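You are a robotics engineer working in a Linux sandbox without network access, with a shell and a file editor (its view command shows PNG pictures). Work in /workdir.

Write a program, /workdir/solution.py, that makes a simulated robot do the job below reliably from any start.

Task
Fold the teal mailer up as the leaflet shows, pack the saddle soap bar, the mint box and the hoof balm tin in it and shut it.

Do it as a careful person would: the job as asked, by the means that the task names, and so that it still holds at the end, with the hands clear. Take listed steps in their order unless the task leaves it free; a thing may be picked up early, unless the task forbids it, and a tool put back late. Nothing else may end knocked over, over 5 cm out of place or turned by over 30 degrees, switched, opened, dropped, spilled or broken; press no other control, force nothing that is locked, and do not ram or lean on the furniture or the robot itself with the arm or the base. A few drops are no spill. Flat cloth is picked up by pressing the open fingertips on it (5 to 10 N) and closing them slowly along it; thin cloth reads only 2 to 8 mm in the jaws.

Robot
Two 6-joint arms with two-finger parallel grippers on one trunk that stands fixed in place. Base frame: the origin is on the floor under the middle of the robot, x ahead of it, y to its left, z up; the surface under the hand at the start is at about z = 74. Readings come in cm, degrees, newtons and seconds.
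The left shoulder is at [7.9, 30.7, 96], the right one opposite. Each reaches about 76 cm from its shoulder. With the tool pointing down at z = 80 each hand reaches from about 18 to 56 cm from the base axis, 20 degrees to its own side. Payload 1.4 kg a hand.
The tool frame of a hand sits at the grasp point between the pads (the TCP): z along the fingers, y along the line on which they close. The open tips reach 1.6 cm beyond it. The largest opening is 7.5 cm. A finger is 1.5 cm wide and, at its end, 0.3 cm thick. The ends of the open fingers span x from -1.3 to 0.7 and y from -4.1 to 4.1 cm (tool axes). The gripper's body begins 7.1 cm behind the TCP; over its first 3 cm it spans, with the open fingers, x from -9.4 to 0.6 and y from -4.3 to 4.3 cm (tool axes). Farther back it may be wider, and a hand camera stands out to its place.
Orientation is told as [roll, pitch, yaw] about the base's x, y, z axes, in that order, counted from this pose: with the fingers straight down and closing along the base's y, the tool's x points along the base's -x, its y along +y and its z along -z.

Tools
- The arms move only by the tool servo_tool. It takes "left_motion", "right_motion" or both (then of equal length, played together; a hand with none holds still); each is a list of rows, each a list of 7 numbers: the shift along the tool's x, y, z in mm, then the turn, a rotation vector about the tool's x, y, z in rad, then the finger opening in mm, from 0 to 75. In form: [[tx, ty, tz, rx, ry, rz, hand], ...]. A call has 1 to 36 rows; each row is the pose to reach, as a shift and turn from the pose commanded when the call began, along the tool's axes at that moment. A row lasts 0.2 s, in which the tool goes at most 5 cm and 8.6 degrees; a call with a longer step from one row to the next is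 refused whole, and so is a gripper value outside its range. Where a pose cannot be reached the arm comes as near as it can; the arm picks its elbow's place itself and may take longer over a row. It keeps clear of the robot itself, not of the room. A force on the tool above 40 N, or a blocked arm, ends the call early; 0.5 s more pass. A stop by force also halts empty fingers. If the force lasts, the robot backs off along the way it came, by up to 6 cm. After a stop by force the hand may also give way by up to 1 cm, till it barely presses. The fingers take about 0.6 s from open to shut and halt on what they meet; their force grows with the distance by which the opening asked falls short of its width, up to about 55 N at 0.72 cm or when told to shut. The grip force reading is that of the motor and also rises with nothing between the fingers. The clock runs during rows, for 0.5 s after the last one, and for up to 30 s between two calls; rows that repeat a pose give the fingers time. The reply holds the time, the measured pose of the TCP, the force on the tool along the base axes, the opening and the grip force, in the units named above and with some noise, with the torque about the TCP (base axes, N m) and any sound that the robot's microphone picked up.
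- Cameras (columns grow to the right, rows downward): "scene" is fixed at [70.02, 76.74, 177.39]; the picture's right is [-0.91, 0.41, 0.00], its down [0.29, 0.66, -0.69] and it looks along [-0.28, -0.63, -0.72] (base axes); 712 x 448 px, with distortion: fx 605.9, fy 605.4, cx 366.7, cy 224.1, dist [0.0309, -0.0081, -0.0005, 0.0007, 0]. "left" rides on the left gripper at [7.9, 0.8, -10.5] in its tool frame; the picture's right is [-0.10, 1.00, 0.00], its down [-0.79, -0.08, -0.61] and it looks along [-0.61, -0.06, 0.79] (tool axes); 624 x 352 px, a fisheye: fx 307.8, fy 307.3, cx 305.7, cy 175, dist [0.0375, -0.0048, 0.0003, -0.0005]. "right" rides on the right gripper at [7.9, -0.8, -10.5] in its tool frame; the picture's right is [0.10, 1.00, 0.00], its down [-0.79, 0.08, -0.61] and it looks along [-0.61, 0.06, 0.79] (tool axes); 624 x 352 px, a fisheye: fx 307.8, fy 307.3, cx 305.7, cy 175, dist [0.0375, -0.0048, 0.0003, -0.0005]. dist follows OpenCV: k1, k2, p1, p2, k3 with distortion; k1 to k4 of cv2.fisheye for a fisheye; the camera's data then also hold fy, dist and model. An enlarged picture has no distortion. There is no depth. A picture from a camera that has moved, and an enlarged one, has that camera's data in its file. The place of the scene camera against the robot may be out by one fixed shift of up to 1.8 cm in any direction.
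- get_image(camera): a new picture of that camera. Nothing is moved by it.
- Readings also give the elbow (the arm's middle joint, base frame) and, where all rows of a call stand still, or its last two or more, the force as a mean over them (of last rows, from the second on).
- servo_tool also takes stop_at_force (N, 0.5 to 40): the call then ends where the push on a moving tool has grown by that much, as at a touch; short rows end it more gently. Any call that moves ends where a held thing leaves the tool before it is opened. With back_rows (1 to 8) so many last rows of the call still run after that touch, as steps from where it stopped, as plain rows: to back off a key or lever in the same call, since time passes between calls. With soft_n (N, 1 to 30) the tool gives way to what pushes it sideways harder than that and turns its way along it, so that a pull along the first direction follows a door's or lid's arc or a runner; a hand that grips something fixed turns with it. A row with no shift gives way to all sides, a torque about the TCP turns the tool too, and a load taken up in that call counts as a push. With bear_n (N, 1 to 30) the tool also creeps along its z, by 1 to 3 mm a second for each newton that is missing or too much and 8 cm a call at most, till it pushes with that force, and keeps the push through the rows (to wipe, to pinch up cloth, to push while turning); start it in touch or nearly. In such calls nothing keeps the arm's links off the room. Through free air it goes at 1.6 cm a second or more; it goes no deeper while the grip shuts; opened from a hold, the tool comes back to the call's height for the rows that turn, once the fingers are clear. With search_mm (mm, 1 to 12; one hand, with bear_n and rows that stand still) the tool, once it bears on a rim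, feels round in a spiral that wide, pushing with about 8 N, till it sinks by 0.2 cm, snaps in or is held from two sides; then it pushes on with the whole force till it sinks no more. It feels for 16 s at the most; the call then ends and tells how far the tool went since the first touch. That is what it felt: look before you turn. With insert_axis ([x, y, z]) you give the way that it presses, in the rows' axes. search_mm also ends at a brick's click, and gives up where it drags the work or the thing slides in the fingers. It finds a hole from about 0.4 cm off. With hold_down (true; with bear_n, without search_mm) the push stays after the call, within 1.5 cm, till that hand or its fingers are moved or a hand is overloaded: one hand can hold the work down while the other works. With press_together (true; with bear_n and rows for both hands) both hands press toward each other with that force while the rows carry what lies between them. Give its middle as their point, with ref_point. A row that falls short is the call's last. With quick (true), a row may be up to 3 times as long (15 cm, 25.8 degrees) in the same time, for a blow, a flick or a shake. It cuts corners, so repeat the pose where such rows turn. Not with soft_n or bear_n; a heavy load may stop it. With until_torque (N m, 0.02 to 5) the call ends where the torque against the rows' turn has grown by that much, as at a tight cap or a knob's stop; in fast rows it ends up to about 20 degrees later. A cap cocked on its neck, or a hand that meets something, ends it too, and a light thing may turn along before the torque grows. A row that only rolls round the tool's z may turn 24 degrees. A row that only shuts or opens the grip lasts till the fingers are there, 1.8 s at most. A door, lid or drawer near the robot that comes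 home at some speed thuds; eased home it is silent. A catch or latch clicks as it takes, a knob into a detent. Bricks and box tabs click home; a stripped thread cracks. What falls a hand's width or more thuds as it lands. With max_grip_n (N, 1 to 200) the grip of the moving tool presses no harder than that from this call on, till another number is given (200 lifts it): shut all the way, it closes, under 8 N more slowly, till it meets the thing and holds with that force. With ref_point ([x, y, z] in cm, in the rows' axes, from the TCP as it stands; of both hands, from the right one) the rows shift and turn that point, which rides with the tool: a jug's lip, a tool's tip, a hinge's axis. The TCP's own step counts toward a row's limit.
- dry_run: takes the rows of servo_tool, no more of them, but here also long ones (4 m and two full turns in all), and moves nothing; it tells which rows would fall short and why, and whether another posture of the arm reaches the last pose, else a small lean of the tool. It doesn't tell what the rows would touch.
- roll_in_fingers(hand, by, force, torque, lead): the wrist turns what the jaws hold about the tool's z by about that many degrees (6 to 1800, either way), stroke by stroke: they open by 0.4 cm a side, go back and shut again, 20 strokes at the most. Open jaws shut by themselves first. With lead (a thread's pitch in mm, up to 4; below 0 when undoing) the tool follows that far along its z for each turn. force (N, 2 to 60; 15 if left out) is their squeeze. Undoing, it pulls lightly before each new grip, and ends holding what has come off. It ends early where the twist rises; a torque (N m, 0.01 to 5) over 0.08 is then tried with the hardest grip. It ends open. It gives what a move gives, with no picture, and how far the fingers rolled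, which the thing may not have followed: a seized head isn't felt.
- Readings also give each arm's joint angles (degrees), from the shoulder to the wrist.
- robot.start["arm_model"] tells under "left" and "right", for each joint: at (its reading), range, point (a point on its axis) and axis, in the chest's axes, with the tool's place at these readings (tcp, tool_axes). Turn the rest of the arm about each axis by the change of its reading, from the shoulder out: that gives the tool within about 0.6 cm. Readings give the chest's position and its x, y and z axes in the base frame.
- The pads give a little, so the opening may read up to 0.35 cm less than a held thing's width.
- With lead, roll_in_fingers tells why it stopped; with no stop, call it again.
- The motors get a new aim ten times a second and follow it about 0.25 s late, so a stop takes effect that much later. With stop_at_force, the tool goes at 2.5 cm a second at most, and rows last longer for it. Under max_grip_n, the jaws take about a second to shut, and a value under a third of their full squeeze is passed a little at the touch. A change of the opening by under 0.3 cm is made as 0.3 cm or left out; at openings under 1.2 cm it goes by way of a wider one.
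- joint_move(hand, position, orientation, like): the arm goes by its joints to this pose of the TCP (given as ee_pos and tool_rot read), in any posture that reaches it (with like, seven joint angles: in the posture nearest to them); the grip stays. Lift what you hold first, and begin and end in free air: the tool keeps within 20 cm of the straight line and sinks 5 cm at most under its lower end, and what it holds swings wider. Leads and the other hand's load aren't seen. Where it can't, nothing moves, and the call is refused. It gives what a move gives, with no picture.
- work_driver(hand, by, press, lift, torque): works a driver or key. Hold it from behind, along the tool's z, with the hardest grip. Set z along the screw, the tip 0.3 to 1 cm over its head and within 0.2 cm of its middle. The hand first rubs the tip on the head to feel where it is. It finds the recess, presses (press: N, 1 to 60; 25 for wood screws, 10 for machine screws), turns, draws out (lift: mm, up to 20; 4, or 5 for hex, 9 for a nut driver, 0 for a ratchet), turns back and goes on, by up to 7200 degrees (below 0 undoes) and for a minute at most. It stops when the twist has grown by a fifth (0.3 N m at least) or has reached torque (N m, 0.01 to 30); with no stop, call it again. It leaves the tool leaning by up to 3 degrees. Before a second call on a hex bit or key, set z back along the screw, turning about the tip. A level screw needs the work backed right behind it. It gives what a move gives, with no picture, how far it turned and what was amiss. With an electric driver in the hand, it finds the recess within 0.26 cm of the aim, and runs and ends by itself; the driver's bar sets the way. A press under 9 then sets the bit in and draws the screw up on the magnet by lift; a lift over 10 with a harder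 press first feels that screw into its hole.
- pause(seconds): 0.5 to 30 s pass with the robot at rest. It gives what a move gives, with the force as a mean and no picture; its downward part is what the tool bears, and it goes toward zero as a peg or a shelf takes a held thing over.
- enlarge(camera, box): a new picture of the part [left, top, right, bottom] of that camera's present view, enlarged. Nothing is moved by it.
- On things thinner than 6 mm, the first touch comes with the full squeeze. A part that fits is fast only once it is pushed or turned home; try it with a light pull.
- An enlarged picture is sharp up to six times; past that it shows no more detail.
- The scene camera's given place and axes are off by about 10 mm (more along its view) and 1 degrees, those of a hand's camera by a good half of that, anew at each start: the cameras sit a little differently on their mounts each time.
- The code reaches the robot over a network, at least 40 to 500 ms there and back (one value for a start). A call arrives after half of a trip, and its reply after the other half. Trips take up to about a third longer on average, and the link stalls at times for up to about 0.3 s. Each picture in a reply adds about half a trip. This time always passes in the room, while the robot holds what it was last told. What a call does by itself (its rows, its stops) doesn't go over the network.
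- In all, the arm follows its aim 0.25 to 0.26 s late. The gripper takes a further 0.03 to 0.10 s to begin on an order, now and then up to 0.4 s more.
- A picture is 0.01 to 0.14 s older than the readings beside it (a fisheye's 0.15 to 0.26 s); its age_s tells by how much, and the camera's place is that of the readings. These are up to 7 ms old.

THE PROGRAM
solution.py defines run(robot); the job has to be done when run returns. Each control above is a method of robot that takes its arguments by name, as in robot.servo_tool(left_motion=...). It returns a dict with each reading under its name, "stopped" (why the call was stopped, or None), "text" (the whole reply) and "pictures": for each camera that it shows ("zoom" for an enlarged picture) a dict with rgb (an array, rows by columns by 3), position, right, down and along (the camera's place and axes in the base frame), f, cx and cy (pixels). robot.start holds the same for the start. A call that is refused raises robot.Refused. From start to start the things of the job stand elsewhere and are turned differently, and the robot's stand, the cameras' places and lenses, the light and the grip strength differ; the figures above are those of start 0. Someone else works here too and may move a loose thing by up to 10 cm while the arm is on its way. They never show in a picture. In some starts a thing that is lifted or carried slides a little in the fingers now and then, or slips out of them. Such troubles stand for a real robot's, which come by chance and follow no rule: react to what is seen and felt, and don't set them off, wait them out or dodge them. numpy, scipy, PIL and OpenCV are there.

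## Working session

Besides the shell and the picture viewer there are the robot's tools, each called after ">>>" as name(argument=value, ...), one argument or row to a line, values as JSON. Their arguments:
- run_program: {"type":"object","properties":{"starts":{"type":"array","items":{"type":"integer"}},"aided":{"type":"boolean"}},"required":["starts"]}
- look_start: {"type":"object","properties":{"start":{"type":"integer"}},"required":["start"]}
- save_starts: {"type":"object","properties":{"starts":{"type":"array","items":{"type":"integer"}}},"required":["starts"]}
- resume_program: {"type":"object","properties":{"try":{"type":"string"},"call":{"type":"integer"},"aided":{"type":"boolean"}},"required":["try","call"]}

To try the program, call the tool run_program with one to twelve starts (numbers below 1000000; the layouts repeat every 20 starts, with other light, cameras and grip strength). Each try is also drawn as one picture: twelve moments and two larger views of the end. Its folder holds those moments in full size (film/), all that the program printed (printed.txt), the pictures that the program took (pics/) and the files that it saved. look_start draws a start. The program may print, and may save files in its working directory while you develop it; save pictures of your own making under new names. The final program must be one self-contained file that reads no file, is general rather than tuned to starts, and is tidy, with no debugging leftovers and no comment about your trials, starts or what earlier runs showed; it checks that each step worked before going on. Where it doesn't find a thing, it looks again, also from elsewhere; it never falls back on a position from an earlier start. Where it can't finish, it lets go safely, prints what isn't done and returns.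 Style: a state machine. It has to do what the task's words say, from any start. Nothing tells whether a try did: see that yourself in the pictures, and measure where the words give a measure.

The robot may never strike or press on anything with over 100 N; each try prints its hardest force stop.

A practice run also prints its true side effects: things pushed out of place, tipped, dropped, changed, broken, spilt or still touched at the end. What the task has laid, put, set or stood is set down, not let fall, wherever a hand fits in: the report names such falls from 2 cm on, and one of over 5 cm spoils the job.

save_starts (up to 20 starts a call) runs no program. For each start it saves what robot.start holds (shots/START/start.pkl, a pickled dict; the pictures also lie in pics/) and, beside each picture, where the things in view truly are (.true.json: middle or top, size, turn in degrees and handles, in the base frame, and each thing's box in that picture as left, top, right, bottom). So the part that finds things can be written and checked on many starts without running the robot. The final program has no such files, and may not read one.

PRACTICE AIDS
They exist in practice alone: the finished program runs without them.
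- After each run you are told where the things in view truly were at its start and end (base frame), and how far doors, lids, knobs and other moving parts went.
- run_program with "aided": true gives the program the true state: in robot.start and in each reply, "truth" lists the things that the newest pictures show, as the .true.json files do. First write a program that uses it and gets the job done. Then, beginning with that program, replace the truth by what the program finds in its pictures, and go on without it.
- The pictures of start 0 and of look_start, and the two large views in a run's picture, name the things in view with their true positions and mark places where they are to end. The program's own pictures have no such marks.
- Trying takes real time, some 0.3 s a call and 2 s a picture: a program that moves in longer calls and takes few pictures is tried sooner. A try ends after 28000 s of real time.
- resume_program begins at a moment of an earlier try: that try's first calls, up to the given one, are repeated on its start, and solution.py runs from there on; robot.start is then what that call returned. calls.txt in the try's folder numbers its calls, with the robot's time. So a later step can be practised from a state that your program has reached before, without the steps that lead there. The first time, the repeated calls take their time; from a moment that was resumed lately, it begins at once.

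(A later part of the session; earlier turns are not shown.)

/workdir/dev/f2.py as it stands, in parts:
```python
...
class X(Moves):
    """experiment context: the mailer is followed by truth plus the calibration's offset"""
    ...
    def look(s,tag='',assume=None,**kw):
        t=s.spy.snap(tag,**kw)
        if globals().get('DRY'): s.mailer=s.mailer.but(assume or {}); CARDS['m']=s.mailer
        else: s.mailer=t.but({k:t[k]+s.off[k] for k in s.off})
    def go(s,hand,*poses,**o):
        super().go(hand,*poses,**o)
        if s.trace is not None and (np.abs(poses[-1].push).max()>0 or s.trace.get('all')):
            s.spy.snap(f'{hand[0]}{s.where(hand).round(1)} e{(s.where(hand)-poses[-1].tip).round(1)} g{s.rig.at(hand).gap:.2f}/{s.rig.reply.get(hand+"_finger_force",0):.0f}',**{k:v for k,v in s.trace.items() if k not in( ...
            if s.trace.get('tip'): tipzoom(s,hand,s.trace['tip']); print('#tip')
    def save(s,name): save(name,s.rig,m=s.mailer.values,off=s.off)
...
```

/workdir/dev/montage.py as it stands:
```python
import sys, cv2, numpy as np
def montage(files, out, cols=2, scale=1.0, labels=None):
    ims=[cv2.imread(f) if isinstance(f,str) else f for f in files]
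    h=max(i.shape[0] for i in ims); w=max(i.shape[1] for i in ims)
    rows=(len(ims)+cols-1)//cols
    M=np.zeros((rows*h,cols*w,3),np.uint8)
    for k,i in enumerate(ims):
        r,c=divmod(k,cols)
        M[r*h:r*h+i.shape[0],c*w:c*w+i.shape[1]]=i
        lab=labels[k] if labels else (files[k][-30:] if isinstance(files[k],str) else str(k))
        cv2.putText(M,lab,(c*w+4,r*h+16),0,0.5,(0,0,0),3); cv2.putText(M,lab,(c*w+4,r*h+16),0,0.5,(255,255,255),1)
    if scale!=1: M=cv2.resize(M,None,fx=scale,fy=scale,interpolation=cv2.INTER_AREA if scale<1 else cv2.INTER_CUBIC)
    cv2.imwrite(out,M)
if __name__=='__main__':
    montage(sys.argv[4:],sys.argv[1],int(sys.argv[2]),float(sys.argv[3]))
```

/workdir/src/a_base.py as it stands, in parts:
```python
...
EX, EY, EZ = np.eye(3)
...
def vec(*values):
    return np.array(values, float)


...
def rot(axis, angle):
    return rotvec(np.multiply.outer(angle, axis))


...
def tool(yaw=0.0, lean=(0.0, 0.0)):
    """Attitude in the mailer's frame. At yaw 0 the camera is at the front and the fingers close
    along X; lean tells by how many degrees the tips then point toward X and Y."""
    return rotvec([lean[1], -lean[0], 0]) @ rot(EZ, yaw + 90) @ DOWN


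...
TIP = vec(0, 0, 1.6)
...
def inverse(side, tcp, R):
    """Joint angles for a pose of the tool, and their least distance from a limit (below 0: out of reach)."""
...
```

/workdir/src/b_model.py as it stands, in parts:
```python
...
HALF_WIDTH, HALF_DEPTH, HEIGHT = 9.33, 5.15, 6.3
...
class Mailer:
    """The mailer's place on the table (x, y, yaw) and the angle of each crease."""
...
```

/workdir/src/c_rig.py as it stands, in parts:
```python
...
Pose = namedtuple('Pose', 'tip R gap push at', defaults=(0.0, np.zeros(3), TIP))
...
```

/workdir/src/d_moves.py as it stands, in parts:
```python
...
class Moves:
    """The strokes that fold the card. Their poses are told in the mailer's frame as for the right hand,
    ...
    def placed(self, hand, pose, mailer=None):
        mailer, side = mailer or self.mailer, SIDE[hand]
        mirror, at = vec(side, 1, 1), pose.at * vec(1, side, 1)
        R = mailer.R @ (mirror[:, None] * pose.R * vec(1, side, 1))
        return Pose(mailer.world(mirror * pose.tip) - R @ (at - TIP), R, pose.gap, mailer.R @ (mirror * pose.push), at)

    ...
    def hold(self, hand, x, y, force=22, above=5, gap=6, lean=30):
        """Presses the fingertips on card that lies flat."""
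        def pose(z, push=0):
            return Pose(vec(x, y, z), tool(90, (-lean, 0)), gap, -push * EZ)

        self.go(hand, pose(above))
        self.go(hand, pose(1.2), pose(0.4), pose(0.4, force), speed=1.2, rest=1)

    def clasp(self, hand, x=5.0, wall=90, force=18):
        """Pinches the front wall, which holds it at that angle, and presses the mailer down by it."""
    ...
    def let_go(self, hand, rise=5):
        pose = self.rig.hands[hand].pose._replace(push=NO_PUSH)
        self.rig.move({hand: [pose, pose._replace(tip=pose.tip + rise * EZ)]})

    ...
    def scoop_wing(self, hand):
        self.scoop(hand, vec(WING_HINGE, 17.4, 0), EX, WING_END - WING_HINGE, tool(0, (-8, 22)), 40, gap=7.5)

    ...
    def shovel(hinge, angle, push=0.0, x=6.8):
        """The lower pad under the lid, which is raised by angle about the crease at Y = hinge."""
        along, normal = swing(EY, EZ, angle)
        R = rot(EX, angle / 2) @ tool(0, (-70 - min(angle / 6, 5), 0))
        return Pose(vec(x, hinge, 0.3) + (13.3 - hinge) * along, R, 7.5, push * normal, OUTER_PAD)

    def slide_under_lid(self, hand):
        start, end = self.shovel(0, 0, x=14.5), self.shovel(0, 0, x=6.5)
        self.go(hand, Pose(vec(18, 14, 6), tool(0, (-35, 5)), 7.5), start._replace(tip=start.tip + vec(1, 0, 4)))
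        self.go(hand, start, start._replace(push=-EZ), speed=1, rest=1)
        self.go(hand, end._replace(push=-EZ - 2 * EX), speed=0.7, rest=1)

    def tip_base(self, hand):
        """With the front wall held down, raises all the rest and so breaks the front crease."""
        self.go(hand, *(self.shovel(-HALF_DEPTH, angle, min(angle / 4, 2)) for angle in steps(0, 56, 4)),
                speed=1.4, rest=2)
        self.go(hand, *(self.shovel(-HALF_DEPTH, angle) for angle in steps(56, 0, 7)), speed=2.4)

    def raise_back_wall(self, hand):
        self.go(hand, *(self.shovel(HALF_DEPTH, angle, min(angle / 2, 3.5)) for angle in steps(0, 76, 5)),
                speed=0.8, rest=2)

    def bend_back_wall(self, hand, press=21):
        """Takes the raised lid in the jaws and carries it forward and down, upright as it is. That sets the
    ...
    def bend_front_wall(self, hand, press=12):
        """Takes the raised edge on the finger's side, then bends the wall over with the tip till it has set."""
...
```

View /workdir/view/a.png

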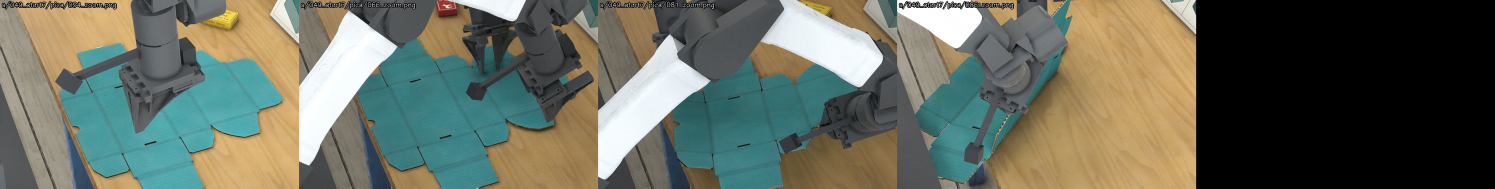

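View /workdir/runs/049_start7/film.png

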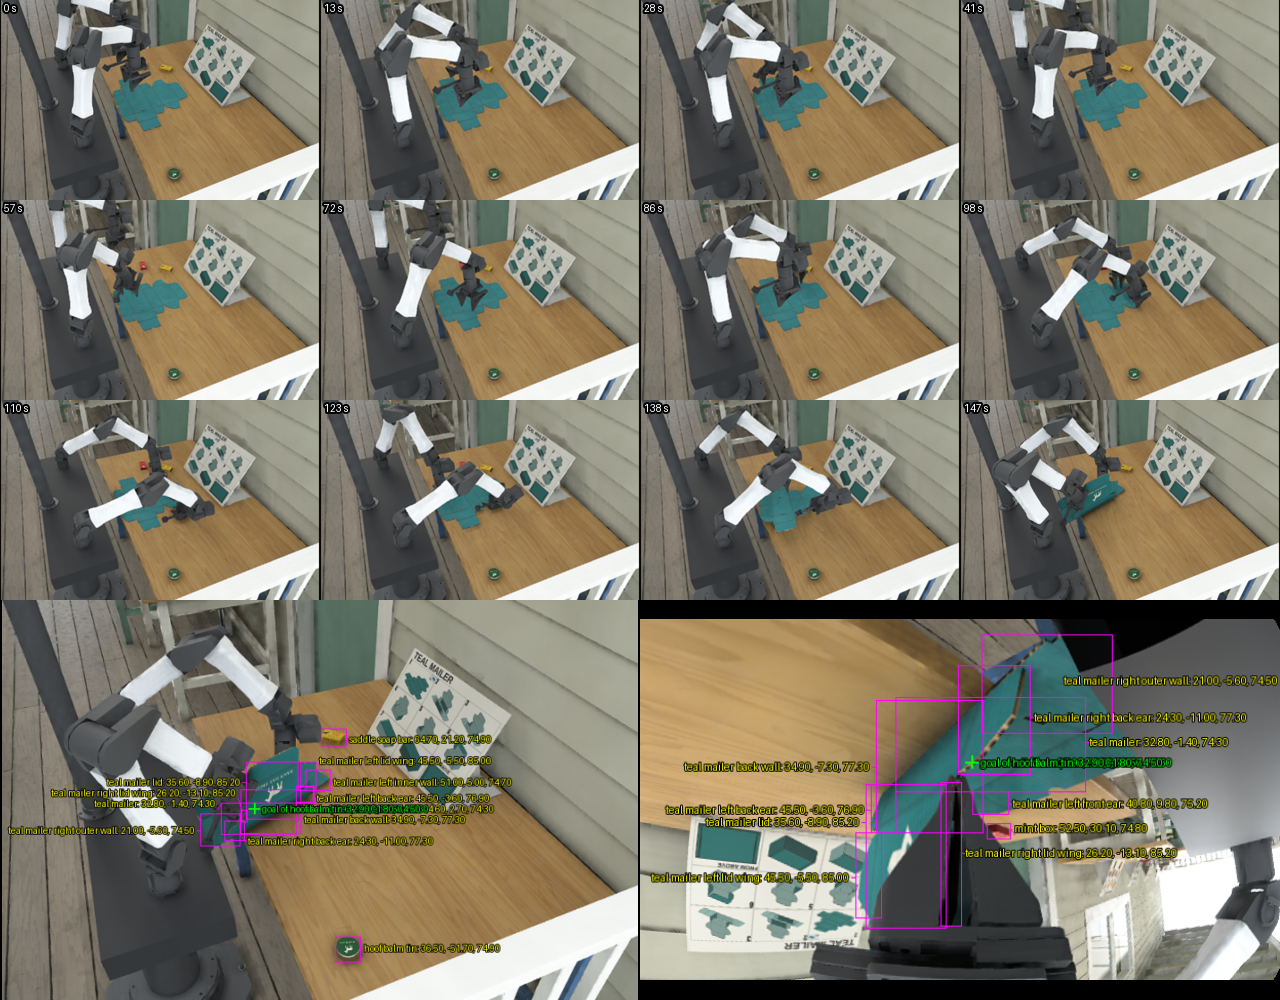

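```bash
cd /workdir; cat dev/hooks.py; cat dev/build.py; cat dev/last.sh
```

```text
(033,034) PLATFORM keep-out really: x<17.3 for z<85 (camera centre x>=19.6 or z>=87.7), arm base columns r 6.5. A cut row ends the call and the commanded pose stays there -> rig must re-sync (plan: joint_move to standby after a Setback).
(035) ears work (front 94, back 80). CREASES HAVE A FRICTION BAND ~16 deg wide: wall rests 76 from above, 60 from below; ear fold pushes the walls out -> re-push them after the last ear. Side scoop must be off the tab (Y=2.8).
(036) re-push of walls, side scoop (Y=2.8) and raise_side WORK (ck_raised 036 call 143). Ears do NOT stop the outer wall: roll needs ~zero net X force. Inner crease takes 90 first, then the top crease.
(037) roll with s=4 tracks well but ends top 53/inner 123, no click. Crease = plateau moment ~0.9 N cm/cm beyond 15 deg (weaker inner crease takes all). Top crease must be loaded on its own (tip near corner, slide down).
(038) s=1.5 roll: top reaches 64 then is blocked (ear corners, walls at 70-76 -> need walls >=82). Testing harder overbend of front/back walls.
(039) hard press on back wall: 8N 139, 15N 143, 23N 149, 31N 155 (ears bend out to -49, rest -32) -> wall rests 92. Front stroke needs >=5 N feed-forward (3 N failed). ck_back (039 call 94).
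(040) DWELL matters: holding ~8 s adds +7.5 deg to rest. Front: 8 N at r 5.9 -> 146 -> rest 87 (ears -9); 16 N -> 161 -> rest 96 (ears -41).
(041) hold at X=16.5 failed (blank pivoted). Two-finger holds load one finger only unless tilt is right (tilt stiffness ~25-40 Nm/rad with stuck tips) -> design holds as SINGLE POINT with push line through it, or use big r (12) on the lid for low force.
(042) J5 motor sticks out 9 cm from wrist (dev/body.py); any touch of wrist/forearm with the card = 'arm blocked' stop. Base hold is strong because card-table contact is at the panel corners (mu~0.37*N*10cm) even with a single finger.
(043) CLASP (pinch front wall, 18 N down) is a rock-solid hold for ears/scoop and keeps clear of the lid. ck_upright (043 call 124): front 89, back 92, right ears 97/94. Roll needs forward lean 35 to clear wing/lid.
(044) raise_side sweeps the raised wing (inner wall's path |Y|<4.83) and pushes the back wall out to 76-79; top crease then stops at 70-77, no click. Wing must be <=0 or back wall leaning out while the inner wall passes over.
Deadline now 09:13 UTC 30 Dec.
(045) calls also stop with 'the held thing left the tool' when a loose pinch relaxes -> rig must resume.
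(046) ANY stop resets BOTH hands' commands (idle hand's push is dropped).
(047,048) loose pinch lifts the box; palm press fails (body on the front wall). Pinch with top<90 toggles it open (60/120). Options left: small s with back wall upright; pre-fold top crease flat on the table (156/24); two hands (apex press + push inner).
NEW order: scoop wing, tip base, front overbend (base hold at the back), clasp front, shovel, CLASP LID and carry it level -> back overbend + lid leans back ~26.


# ================================================================ development hooks
import sys, pickle, base64, time, traceback, zlib
np.set_printoptions(precision=2, suppress=True, linewidth=170)
SHORT={'front wall':'front','back wall':'back','lid':'lid','tuck flap':'tuck'}
for _h in HANDS:
    SHORT.update({f'{_h} front ear':f'{_h} front ear',f'{_h} back ear':f'{_h} back ear',f'{_h} lid wing':f'{_h} wing',f'{_h} outer wall':f'{_h} outer',f'{_h} wall top':f'{_h} top',f'{_h} inner wall':f'{_h} inner'})
def abbr(n): return ''.join(w[0] for w in n.split()) if ' ' in n else n
class Spy:
    """Counts calls and keeps the newest truth."""
    def __init__(s,robot,n=0):
        s.robot=robot; s.n=n; s.start=robot.start; s.Refused=robot.Refused; s.truth={}; s.take(robot.start); s.time=robot.start.get('time',0); s.scene=robot.start['pictures'].get('scene')
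    def take(s,r):
        s.new={t['name']:t for t in r.get('truth',[]) or []}; s.truth.update(s.new); s.time=r.get('time',getattr(s,'__dict__').get('time',0))
    def __getattr__(s,name):
        def call(**kw):
            r=getattr(s.robot,name)(**kw); s.n+=1
            if r.get('pictures'): s.take(r)
            s.time=r.get('time',s.time)
            extra=[l for l in r['text'].splitlines() if any(w in l.lower() for w in ('sound','click','heard','thud','short','could not','left the'))]
            if r.get('stopped') or extra: print('   !',s.n,r.get('stopped'),[e[:200] for e in extra])
            return r
        return call
    def mailer(s):
        m=s.truth['teal mailer']; v={'x':m['centre'][0],'y':m['centre'][1],'yaw':m['yaw']}
        v.update({SHORT[n[12:]]:t['now'] for n,t in s.truth.items() if n[12:] in SHORT and 'now' in t})
        return Mailer(v)
    def snap(s,tag='',at=(0,3,4),half=17):
        c=s.scene; d=s.mailer().world(at)-c['position']; z=d@c['along']; u=c['cx']+c['f']*(d@c['right'])/z; v=c['cy']+c['f']*(d@c['down'])/z; r=half*c['f']/z
        s.enlarge(camera='scene',box=[int(b) for b in (max(0,u-r*1.5),max(0,v-r),min(712,u+r*1.5),min(448,v+r))])
        m=s.mailer(); seen={SHORT.get(n[12:]) for n in s.new}
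        print(f"#{s.n} t{s.time:.0f} {tag} M({m['x']},{m['y']},{m['yaw']:.0f}) tilt{s.truth['teal mailer'].get('tilt')}",' '.join(f"{abbr(k)}{'=' if k in seen else '~'}{m[k]:.0f}" for k in NAMES[1:] if abs(m[k])>0.6),'?',','.join(abbr(k) for k in ('front','back','lid','tuck') if k not in seen))
        return m
def save(name,rig,**more):
    spy=rig.robot; rig.robot=None; reply=rig.reply; rig.reply={k:v for k,v in reply.items() if k!='pictures'}
    scene={k:v for k,v in spy.scene.items() if k!='rgb'}
    open(f'ck_{name}.pkl','wb').write(pickle.dumps(dict(n=spy.n,hands={h:a.__dict__|{'pose':tuple(a.pose),'aim':tuple(a.aim)[:2]} for h,a in rig.hands.items()},reply=rig.reply,sounds=rig.sounds,scene=scene,truth=spy.truth,more=more)))
    rig.robot=spy; rig.reply=reply; print('saved',name,'call',spy.n)
def restore(robot):
    d=pickle.loads(zlib.decompress(base64.b64decode(CHECKPOINT))); rig=Rig.__new__(Rig); rig.robot=Spy(robot,d['n']); rig.robot.scene=d['scene']; rig.robot.truth=d['truth']
    rig.reply=d['reply']; rig.sounds=d['sounds']; rig.hands={}
    for h,a in d['hands'].items():
        rig.hands[h]=Hand.__new__(Hand); rig.hands[h].__dict__.update(a); rig.hands[h].pose=Pose(*a['pose']); rig.hands[h].aim=Pose(*a['aim'],a['pose'][2]); rig.adrift=False
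    return rig,d['more']
def report(rig,m,hand,tag=''):
    p=rig.at(hand); w=rig.hands[hand].pose
    print(f"  {tag} {hand[0]} tip={m.local(p.tip)} e={(p.tip-w.tip)@m.R} dR={(logrot(p.R@w.R.T)@m.R).round(0)} g={p.gap}")
def keep_view(rig,hand,tag):
    v=rig.view(hand); m=rig.robot.mailer()
    pickle.dump(dict(hand=hand,picture=dict(rgb=v.rgb,f=v.focal[0],fy=v.focal[1],cx=v.centre[0],cy=v.centre[1],dist=v.lens[:-1][::-1]),q=v.q,lead=v.lead,pose=(v.eye,v.axes),truth=m.values),open(f'view_{rig.robot.n:03d}_{tag}.pkl','wb'))
    return v
def logged(body):
    def run(robot):
        out=sys.stdout; sys.stdout=open('log.txt','w',buffering=1)
        try: body(robot)
        except Exception: print(traceback.format_exc()[-900:])
        finally: sys.stdout=out
    return run
"""build.py [experiment.py [checkpoint.pkl]] -> solution.py (no argument: the final program)"""
import sys,glob,base64,zlib,pickle
s=''.join(open(f).read() for f in sorted(glob.glob('/workdir/src/*.py')))
if len(sys.argv)>1:
    s+=open('/workdir/dev/hooks.py').read()
    if len(sys.argv)>2:
        b=open(sys.argv[2],'rb').read(); s+=f"CHECKPOINT={base64.b64encode(zlib.compress(b))!r}\n"; print('resume at call',pickle.loads(b)['n'])
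    else: s+='CHECKPOINT=None\n'
    s+=''.join(open(f).read() for f in sys.argv[1].split(','))
open('/workdir/solution.py','w').write(s); compile(s,'solution.py','exec')
#!/bin/bash
# last.sh [cols scale]: the newest run's log and a montage of its zooms
d=$(ls -d /workdir/runs/* | tail -1); echo $d; cat $d/log.txt
n=$(grep -c '^#' $d/log.txt); python3 /workdir/dev/montage.py /workdir/view/a.png ${1:-3} ${2:-0.62} $(ls $d/pics/*_zoom.png | tail -${3:-$n})
```

```bash
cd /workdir
cat > dev/g24.py <<'E'
@logged
def run(robot):
    x=X(robot); tr=dict(at=(2,3,4),half=17); x.look()
    x.hold('left',5,14,gap=3,above=3); x.scoop_wing('right'); x.look('wing',{'right wing':14},**tr)
    x.slide_under_lid('right'); x.let_go('left',3); x.hold('left',2,-7.4,22,above=2.5,gap=1.5)
    x.tip_base('right'); x.look('down',**tr); x.go('right',x.shovel(0,0,x=16),speed=1.2); x.go('right',Pose(vec(20,10,8),tool(0,(-45,5)),7.5)); x.let_go('left',6); x.look('tipped',{'front':18},**tr); x.save('tipped')
    x.hold('left',5.5,3.5,25,above=6,gap=0,lean=38); x.go('right',Pose(vec(14,-6,10),tool(50,(-35,5)),0)); x.look('held',**tr)
    x.bend_front_wall('right'); x.let_go('left',10); x.go('right',Pose(vec(20,-3,12),tool(30,(-35,0)),0)); x.look('front',{'front':86},**tr); x.save('front')
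    x.clasp('left',2,70,22); x.look('clasped',{'front':70},**tr)
    x.slide_under_lid('right'); x.trace=tr; x.raise_back_wall('right'); x.bend_back_wall('right'); x.trace=None; x.look('back',{'back':90,'lid':-26},**tr); x.save('walls')
E
python3 dev/build.py dev/f2.py,dev/g24.py runs/017_start7/ck_cal.pkl; cat dev/dry.py | head -60
```

```text
resume at call 41
"""Runs solution.py on an ideal robot and reports reach margins and clearances."""
import sys,os,pickle,numpy as np
from scipy.spatial import cKDTree
os.makedirs('/tmp/dry',exist_ok=True); os.chdir('/tmp/dry')
G={'__name__':'sol'}; exec(compile(open('/workdir/solution.py').read(),'solution.py','exec'),G); globals().update({k:v for k,v in G.items() if not k.startswith('__')})
exec(open('/workdir/dev/body.py').read())
def card_cloud(m,names):
    g=np.stack([*np.meshgrid(np.arange(-23,23,.4),np.arange(-12,28,.4))],-1).reshape(-1,2); n=panel_at(g); k=np.isin(n,[NAMES.index(a) for a in names]); g=np.c_[g[k],np.full(k.sum(),CARD/2)]
    return m.place(n[k],g),n[k]
class Fake:
    class Refused(Exception): pass
    def __init__(s,start,state=None):
        s.start=start; s.t=0; s.n=state['n'] if state else 0; s.m=None; s.all=False
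        s.aim={h:(state['hands'][h]['aim'] if state else forward(SIDE[h],read_joints(start,h))[:2]) for h in HANDS}; s.gap={h:(state['hands'][h]['pose'][2] if state else 7.5) for h in HANDS}
    def reply(s):
        r={'time':s.t,'stopped':None,'text':'','pictures':{}}
        for h in HANDS:
            q=inverse(SIDE[h],*s.aim[h])[0]; r[h+'_joint angles']=np.insert(q,2,0); r[h+'_finger_gap']=s.gap[h]
        return r
    def servo_tool(s,**k):
        s.n+=1; a0=dict(s.aim); rows={h:k[h+'_motion'] for h in HANDS if h+'_motion' in k}; n=len(next(iter(rows.values()))); s.t+=n*.2+.7
        for i in range(n):
            for h in rows:
                r=np.array(rows[h][i]); s.aim[h]=(a0[h][0]+a0[h][1]@r[:3]/10,a0[h][1]@rotvec(np.degrees(r[3:6]))); s.gap[h]=r[6]/10
        return s.reply()
    def pause(s,seconds): s.n+=1; s.t+=seconds; return s.reply()
    def enlarge(s,**k): s.n+=1; return s.reply()
play0=Rig.play; CARDS={'m':None,'names':os.environ.get('CARDS','').split(',') if os.environ.get('CARDS') else []}; G['CARDS']=CARDS
def play(rig,steps,**o):
    W={}; n=len(next(iter(steps.values())))
    def low(k,v,i,what):
        if k not in W or v<W[k][0]: W[k]=(v,i,what)
    card=card_cloud(CARDS['m'],CARDS['names']) if CARDS['m'] is not None and CARDS['names'] else None
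    tree=card and cKDTree(card[0])
    import copy; twin={h:copy.copy(a) for h,a in rig.hands.items()}
    for i in range(n):
        C={}; A={h:cloud(a.side,inverse(a.side,*(a.aim_at(steps[h][i]) if h in steps else a.aim)[:2])[0],a.pose.gap) for h,a in twin.items()}
        for h,a in rig.hands.items():
            p=steps[h][i] if h in steps else a.pose; q,mg=a.joints(p); C[h]=c=cloud(a.side,q,p.gap)
            if h not in steps: continue
            low('reach',mg,i,f'{h[0]} {q.round(0)}')
            k=c[:,4]>0; z=c[k,2]-c[k,3]-TABLE; low('table',z.min(),i,h[0]+PART[int(c[k,4][z.argmin()])])
            for e in (c,A[h]):
                k=e[:,4]<6; d=np.minimum(np.linalg.norm(np.maximum(np.abs(e[k,:3]-vec(0,0,80))-vec(17.3,43,5),0),axis=1),np.hypot(np.maximum(np.hypot(e[k,0]-6,np.abs(e[k,1])-30)-6.5,0),np.maximum(e[k,2]-98,0)))-e[k,3]*np.where(e[k,4]==4,1.28,1); low('platform',d.min(),i,h[0]+PART[int(e[k,4][d.argmin()])])
            if card:
                k=c[:,4]>0; d,j=tree.query(c[k,:3]); d=d-c[k,3]-CARD/2; low('card',d.min(),i,f'{h[0]}{PART[int(c[k,4][d.argmin()])]}/{NAMES[card[1][j[d.argmin()]]]}')
        for key,a,b in (('hands',C['left'],C['right']),('aims',A['left'],A['right']),('aims',C['left'],A['right']),('aims',A['left'],C['right'])):
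            d=np.linalg.norm(a[:,None,:3]-b[None,:,:3],axis=-1)-a[:,None,3]-b[None,:,3]; u,v=np.unravel_index(d.argmin(),d.shape); low(key,d.min(),i,PART[int(a[u,4])]+'/'+PART[int(b[v,4])])
    lim={'reach':8,'table':.25,'platform':1.5,'hands':2.5,'aims':float(os.environ.get('AIMS',2.5)),'card':.4}
    bad=[f'{k} {v:.1f}@{i}/{n} {w}' for k,(v,i,w) in W.items() if v<lim[k]]
    if bad:
        f=sys._getframe(1)
        while f.f_code.co_name in ('move','go','play'): f=f.f_back
        print(f'{f.f_code.co_name}:{f.f_lineno}','; '.join(bad),file=sys.stderr)
    return play0(rig,steps,**o)
Rig.play=play
if __name__=='__main__':
    import zlib,base64
    st=pickle.load(open('/workdir/shots/7/start.pkl','rb')); ck=G.get('CHECKPOINT'); state=ck and pickle.loads(zlib.decompress(base64.b64decode(ck)))
    G['DRY']=True; G["Moves"].where=lambda s,h:s.mailer.local(s.rig.hands[h].pose.tip+s.rig.hands[h].pose.R@(s.rig.hands[h].pose.at-TIP))*vec(SIDE[h],1,1); G["keep_view"]=lambda *a:None
```

>>> resume_program(
  try="017_start7",
  call=41,
  aided=true,
)

```text
start 7: the program ran to its end; ended at 189 s after 39 calls; force stops 0; side effects: prize box front is still touched; picture: runs/050_start7/film.png
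truly, at the start (base frame, cm): teal mailer middle [38.3, -1.0, 74.1], turned -90.0 degrees; saddle soap bar middle [64.7, 21.2, 74.9], turned -48.0 degrees; teal mailer inside top [38.7, -1.0, 74.3], turned -90.0 degrees; mint box middle [52.5, 30.1, 74.8], turned 78.0 degrees; hoof balm tin middle [36.5, -51.7, 74.9], turned 162.0 degrees; teal mailer right front ear middle [30.0, -12.2, 74.1], turned to -0.0 degrees (shut 90.0, open 0.0); teal mailer right outer wall middle [38.2, -13.5, 74.1], turned to -0.0 degrees (shut 90.0, open 0.0); teal mailer right wall top middle [38.2, -17.0, 74.1], turned to -0.0 degrees (shut 90.0, open 0.0); teal mailer left front ear middle [30.2, 10.3, 74.1], turned to -0.0 degrees (shut 90.0, open 0.0); teal mailer front wall middle [30.0, -1.0, 74.1], turned to 0.0 degrees (shut 90.0, open 0.0); teal mailer right inner wall middle [38.2, -20.4, 74.1], turned to -0.0 degrees (shut 90.0, open 0.0); teal mailer left outer wall middle [38.3, 11.5, 74.1], turned to -0.0 degrees (shut 90.0, open 0.0); teal mailer left wall top middle [38.3, 15.0, 74.1], turned to -0.0 degrees (shut 90.0, open 0.0); teal mailer left inner wall middle [38.4, 18.4, 74.1], turned to -0.0 degrees (shut 90.0, open 0.0); teal mailer right back ear middle [46.4, -12.3, 74.1], turned to 0.0 degrees (shut 90.0, open 0.0); teal mailer left back ear middle [46.5, 10.2, 74.1], turned to 0.0 degrees (shut 90.0, open 0.0)
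truly, at the end (base frame, cm): teal mailer middle [38.4, -0.4, 74.2], turned -87.0 degrees; saddle soap bar middle [64.7, 21.2, 74.9], turned -48.0 degrees; teal mailer inside top [38.8, -0.4, 74.3], turned -87.0 degrees; mint box middle [52.5, 30.1, 74.8], turned 78.0 degrees; hoof balm tin middle [36.5, -51.7, 74.9], turned 162.0 degrees; teal mailer front wall middle [32.2, -0.7, 77.1], turned to 69.7 degrees (shut 90.0, open 0.0); teal mailer left front ear middle [31.1, 10.4, 76.8], turned to -13.2 degrees (shut 90.0, open 0.0); teal mailer left outer wall middle [37.7, 12.1, 74.2], turned to 0.0 degrees (shut 90.0, open 0.0); teal mailer right inner wall middle [39.6, -19.7, 74.2], turned to -0.0 degrees (shut 90.0, open 0.0); teal mailer right front ear middle [32.4, -11.9, 76.8], turned to -13.2 degrees (shut 90.0, open 0.0); teal mailer left wall top middle [37.5, 15.6, 74.2], turned to 0.2 degrees (shut 90.0, open 0.0); teal mailer right wall top middle [39.4, -16.3, 74.2], turned to -0.0 degrees (shut 90.0, open 0.0); teal mailer back wall middle [46.7, 0.1, 74.2], turned to -0.5 degrees (shut 90.0, open 0.0); teal mailer right outer wall middle [39.2, -12.9, 74.2], turned to 0.2 degrees (shut 90.0, open 0.0); teal mailer left back ear middle [45.9, 11.3, 74.2], turned to 1.1 degrees (shut 90.0, open 0.0); teal mailer left inner wall middle [37.3, 19.0, 74.2], turned to 0.1 degrees (shut 90.0, open 0.0)
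truly, parts that move: teal mailer right front ear turns from 90 (shut) to 0 (open) degrees: -0 at the start, -28.6 to -0 on the way, -13.2 at the end; teal mailer right outer wall turns from 90 (shut) to 0 (open) degrees: -0 at the start, -0 to 3 on the way, 0.2 at the end; teal mailer right wall top turns from 90 (shut) to 0 (open) degrees: -0 at the start, -0 to -0 on the way, -0 at the end; teal mailer left front ear turns from 90 (shut) to 0 (open) degrees: -0 at the start, -28.6 to 1.9 on the way, -13.2 at the end; teal mailer front wall turns from 90 (shut) to 0 (open) degrees: 0 at the start, 0 to 147.3 on the way, 69.7 at the end; teal mailer right inner wall turns from 90 (shut) to 0 (open) degrees: -0 at the start, -0 to -0 on the way, -0 at the end; teal mailer left outer wall turns from 90 (shut) to 0 (open) degrees: -0 at the start, -0.1 to 3.1 on the way, 0 at the end; teal mailer left wall top turns from 90 (shut) to 0 (open) degrees: -0 at the start, -0 to 0.3 on the way, 0.2 at the end
```

```bash
cd /workdir; dev/last.sh 5 0.42
```

```text
/workdir/runs/050_start7
#42 t80  M(38.3,-1.0,-90) tilt0  ? back,lid,tuck
#50 t103 wing M(38.3,-1.0,-90) tilt0 rw=4 ? front
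#59 t130 down M(37.8,-0.2,-89) tilt15 front=15 lo=3 rw=8 ro=3 ? 
#63 t137 tipped M(37.9,-0.2,-89) tilt0 front=19 rw=8 ? lid,tuck
saved tipped call 63
#67 t147 held M(37.9,-0.2,-89) tilt0 front=19 lbe=1 lw=1 rw~8 ? lid,tuck
#75 t178 front M(38.3,-0.3,-87) tilt0 front=87 lfe=-13 lbe=1 lw~1 rfe=-13 rw~8 ? lid,tuck
saved front call 75
#80 t189 clasped M(38.4,-0.4,-87) tilt0 front=70 lfe=-13 lbe=1 lw~1 rfe=-13 rw~8 ? lid,tuck
99, in slide_under_lid
    self.go(hand, Pose(vec(18, 14, 6), tool(0, (-35, 5)), 7.5), start._replace(tip=start.tip + vec(1, 0, 4)))
    ~~~~~~~^^^^^^^^^^^^^^^^^^^^^^^^^^^^^^^^^^^^^^^^^^^^^^^^^^^^^^^^^^^^^^^^^^^^^^^^^^^^^^^^^^^^^^^^^^^^^^^^^^
  File "solution.py", line 914, in go
    super().go(hand,*poses,**o)
    ~~~~~~~~~~^^^^^^^^^^^^^^^^^
  File "solution.py", line 612, in go
    self.rig.move({hand: [self.placed(hand, pose) for pose in poses]}, **options)
    ~~~~~~~~~~~~~^^^^^^^^^^^^^^^^^^^^^^^^^^^^^^^^^^^^^^^^^^^^^^^^^^^^^^^^^^^^^^^^
  File "solution.py", line 525, in move
    self.play({hand: poses + poses[-1:] * rest for hand, poses in steps.items()}, **options)
    ~~~~~~~~~^^^^^^^^^^^^^^^^^^^^^^^^^^^^^^^^^^^^^^^^^^^^^^^^^^^^^^^^^^^^^^^^^^^^^^^^^^^^^^^
  File "solution.py", line 529, in play
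    raise Setback('a pose is out of reach')
<run_path>.Setback: a pose is out of reach
```

View /workdir/view/a.png

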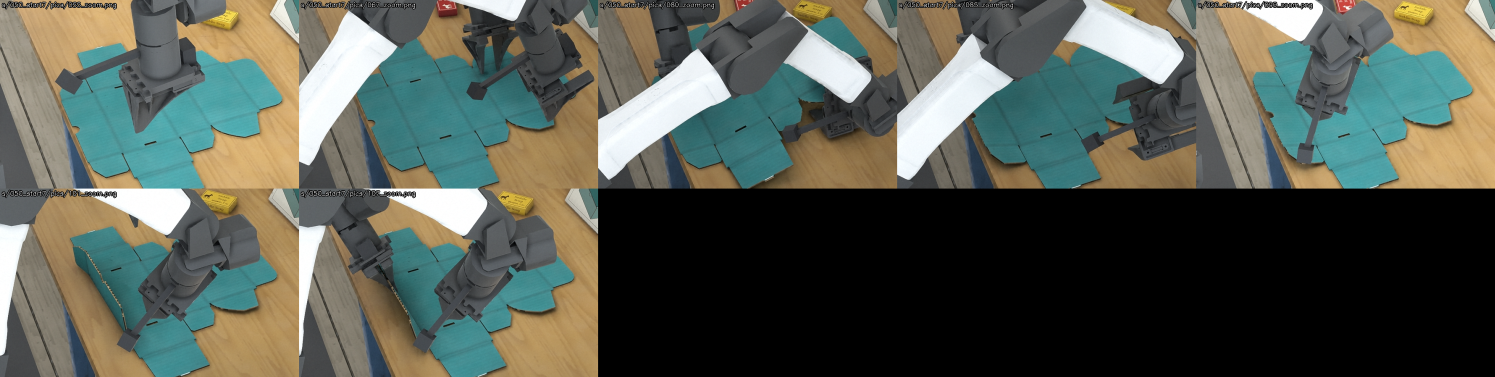

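```bash
cd /workdir; cat dev/lab.py; cat dev/body.py; cat > /tmp/t1.py <<'E'
exec(open('/workdir/dev/lab.py').read())
for x,yaw in ((38.4,-87),(38.4,-90),(38.4,-93),(37,-90),(40,-90)):
    m=Mailer({'x':x,'y':0,'yaw':yaw}); mv=Moves(None,m)
    for name,p in (('pre',Pose(vec(18, 14, 6), tool(0, (-35, 5)), 7.5)),('s14.5',mv.shovel(0,0,x=14.5)),('s6.5',mv.shovel(0,0,x=6.5)),('a56',mv.shovel(-HALF_DEPTH,56)),('b76',mv.shovel(HALF_DEPTH,76))):
        w=mv.placed('right',p); q,mg=inverse(1,w.tip-w.R@TIP,w.R); print(x,yaw,name,q.round(0),round(mg,1))
E
python3 /tmp/t1.py
```

```text
import glob,numpy as np
from scipy.spatial import cKDTree
exec(''.join(open(f).read() for f in sorted(glob.glob('/workdir/src/*.py')))); np.set_printoptions(precision=2,suppress=True,linewidth=200)
MV=Moves(None,None)
def M(x=38,y=0,yaw=-90,**k): return Mailer({'x':x,'y':y,'yaw':yaw,**{a.replace('_',' '):b for a,b in k.items()}})
def margin(pose,m,hand='right',full=False):
    p=MV.placed(hand,pose,m); r=inverse(SIDE[hand],p.tip-p.R@TIP,p.R); return r if full else r[1]
exec(open('/workdir/dev/body.py').read())
_g=np.stack([*np.meshgrid(np.arange(-23,23,.3),np.arange(-12,28,.3))],-1).reshape(-1,2); _n=panel_at(_g); _g,_n=np.c_[_g[_n>=0],np.full((_n>=0).sum(),CARD/2)],_n[_n>=0]
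def card_tree(m,skip=()):
    k=~np.isin(_n,[NAMES.index(a) for a in skip]); return cKDTree(m.place(_n[k],_g[k])),_n[k]
def room(c):
    k=c[:,4]<6; e=c[k]
    return (np.minimum(np.linalg.norm(np.maximum(np.abs(e[:,:3]-vec(0,0,80))-vec(17.3,43,5),0),axis=1),np.hypot(np.maximum(np.hypot(e[:,0]-6,np.abs(e[:,1])-30)-6.5,0),np.maximum(e[:,2]-98,0)))-e[:,3]*np.where(e[:,4]==4,1.28,1)).min()
def body(pose,m,hand='right',fine=True):
    p=MV.placed(hand,pose,m); q,mg=inverse(SIDE[hand],p.tip-p.R@TIP,p.R); return cloud(SIDE[hand],q,pose.gap,fine),mg
def clearance(pose,m,tree,hand='right',tip=False):
    c,_=body(pose,m,hand); H=c if tip else c[c[:,4]>0]
    d,j=tree[0].query(H[:,:3]); d=d-H[:,3]-CARD/2; i=d.argmin(); z=(H[:,2]-H[:,3]-TABLE).min()
    return (round(d[i],2),PART[int(H[i,4])],NAMES[tree[1][j[i]]]) if d[i]<z else (round(z,2),'','table')
def apart(a,b):
    d,j=cKDTree(b[b[:,3]==0,:3]).query(a[:,:3]); r=(d-a[:,3]).min(); bb=b[b[:,3]>0]
    return min(r,(np.linalg.norm(a[:,None,:3]-bb[None,:,:3],axis=-1)-a[:,None,3]-bb[None,:,3]).min())
# collision cloud of an arm: x,y,z,radius,part
PART=['tip','finger','body','motor','camera','wrist','arm']
_HC={}
def hand_cloud(gap,side,fine=False):
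    key=(round(gap,1),side,fine)
    if key in _HC: return _HC[key]
    P=[]; s1,s2=(.4,.5) if fine else (.9,1.3)
    for d in np.linspace(0,8.7,1+int(8.7/s1)):
        xf=np.interp(d,[0,2,4,6,7.5,8.7],[-.8,-1.6,-2.8,-5.3,-8.5,-9.4])
        for x in np.linspace(xf,.6,2+int((.6-xf)/s2)):
            for s in (-1,1):
                for t in (0,.3+.22*d): P.append((x,s*min(gap/2+t,max(4.3,gap/2+.3+.22*min(d,6))),1.6-d,0,0 if d<(1.5 if fine else 3) else 1))
    for d in np.linspace(8.7,11.7,1+int(3/s2)):
        for x in np.linspace(-9.4,.6,1+int(10/s2)):
            for y in np.linspace(-4.3,4.3,1+int(8.6/s2)):
                if d<8.8 or x in(-9.4,.6) or abs(y)==4.3: P.append((x,y,1.6-d,0,2))
    for d in (14,15.5,17,18.2): P.append((-4.4,0,1.6-d,3.1,3))
    for t in np.linspace(0,1,10 if fine else 6): P.append((-1.5+9.4*t,-.8*side*t,-13.5+3*t,.6+1.2*(t==1),4))
    _HC[key]=np.array(P); return _HC[key]
def cloud(side,q,gap,fine=False):
    c=forward(side,q); H=hand_cloud(gap,side,fine); P=[np.c_[c.tcp+H[:,:3]@c.R.T,H[:,3:]]]; _,sh,el,kn,wr,_=c.origins; out=-side*c.axes[4]; ax=c.axes[3]
    P.append([(*wr,3.5,5),(*(wr+3*out),3.6,5),(*(wr+5.8*out),3.7,5),(*((wr+kn)/2+2.5*out),2.5,5),(*(wr+kn)/2,3,5),(*(kn+1.2*ax),3.5,5),(*(kn-1.2*ax),3.5,5)])
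    P.append([(*(el+(kn-el)*t),3.8,6) for t in np.linspace(.1,.9,8)])
    return np.concatenate(P)
38.4 -87 pre [ 3. 63. 53. 58. 55.  1.] 10.3
38.4 -87 s14.5 [ 1. 85. 36. 66. 20. -7.] 1.7
38.4 -87 s6.5 [10. 75. 57. 31. 21. 19.] 12.5
38.4 -87 a56 [ 10.  27. 114.  -8.  19.  19.] 17.3
38.4 -87 b76 [ 10.  40. 118. -31.  20.  16.] 18.1
38.4 -90 pre [ 2. 58. 63. 52. 55.  4.] 16.9
38.4 -90 s14.5 [-0. 76. 54. 51. 20. -1.] 10.7
38.4 -90 s6.5 [ 9. 70. 67. 20. 22. 24.] 19.7
38.4 -90 a56 [ 10.  25. 119. -15.  21.  25.] 19.5
38.4 -90 b76 [ 10.  39. 122. -39.  22.  21.] 20.4
38.4 -93 pre [ 1. 53. 72. 47. 56.  6.] 23.7
38.4 -93 s14.5 [-1. 70. 67. 39. 20.  5.] 18.1
38.4 -93 s6.5 [ 8. 67. 76. 10. 23. 29.] 20.7
38.4 -93 a56 [ 10.  23. 124. -22.  24.  29.] 21.9
38.4 -93 b76 [ 10.  38. 126. -45.  25.  24.] 22.9
37 -90 pre [ 2. 54. 70. 49. 55.  4.] 22.5
37 -90 s14.5 [-0. 72. 62. 47. 20. -1.] 16.2
37 -90 s6.5 [ 9. 67. 74. 16. 22. 25.] 19.8
37 -90 a56 [ 10.  22. 123. -18.  22.  25.] 19.8
37 -90 b76 [ 10.  37. 126. -41.  23.  21.] 20.7
40 -90 pre [ 2. 63. 54. 57. 55.  4.] 10.6
40 -90 s14.5 [-0. 81. 42. 58. 20. -1.] 4.3
40 -90 s6.5 [ 8. 74. 58. 25. 22. 23.] 13.4
40 -90 a56 [ 10.  28. 115. -13.  21.  24.] 19.2
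40 -90 b76 [  9.  41. 118. -35.  22.  20.] 20.1
```

```bash
cd /workdir; python3 - <<'E'
s=open('src/d_moves.py').read()
s=s.replace("R = rot(EX, angle / 2) @ tool(0, (-70 - min(angle / 6, 5), 0))","R = rot(EX, angle / 2) @ rot(EZ, -12) @ tool(0, (-70 - min(angle / 6, 5), 0))")
s=s.replace("Pose(vec(18, 14, 6), tool(0, (-35, 5)), 7.5)","Pose(vec(18, 13, 6), tool(0, (-35, 15)), 7.5)")
open('src/d_moves.py','w').write(s)
E
cat > dev/g25.py <<'E'
@logged
def run(robot):
    x=X(robot); tr=dict(at=(2,3,4),half=17); x.look('',{'front':86})
    x.clasp('left',2,70,22); x.look('clasped',{'front':70},**tr)
    x.slide_under_lid('right'); x.trace=tr; x.raise_back_wall('right'); x.bend_back_wall('right'); x.trace=None; x.look('back',{'back':90,'lid':-26},**tr); x.save('walls')
E
python3 dev/build.py dev/f2.py,dev/g25.py runs/050_start7/ck_front.pkl; python3 dev/dry.py
```

```text
resume at call 75
time 51
okbend_back_wall:732 reach 0.8@5/6 r [  4.  52.  58.  87.  35. -89.]
```

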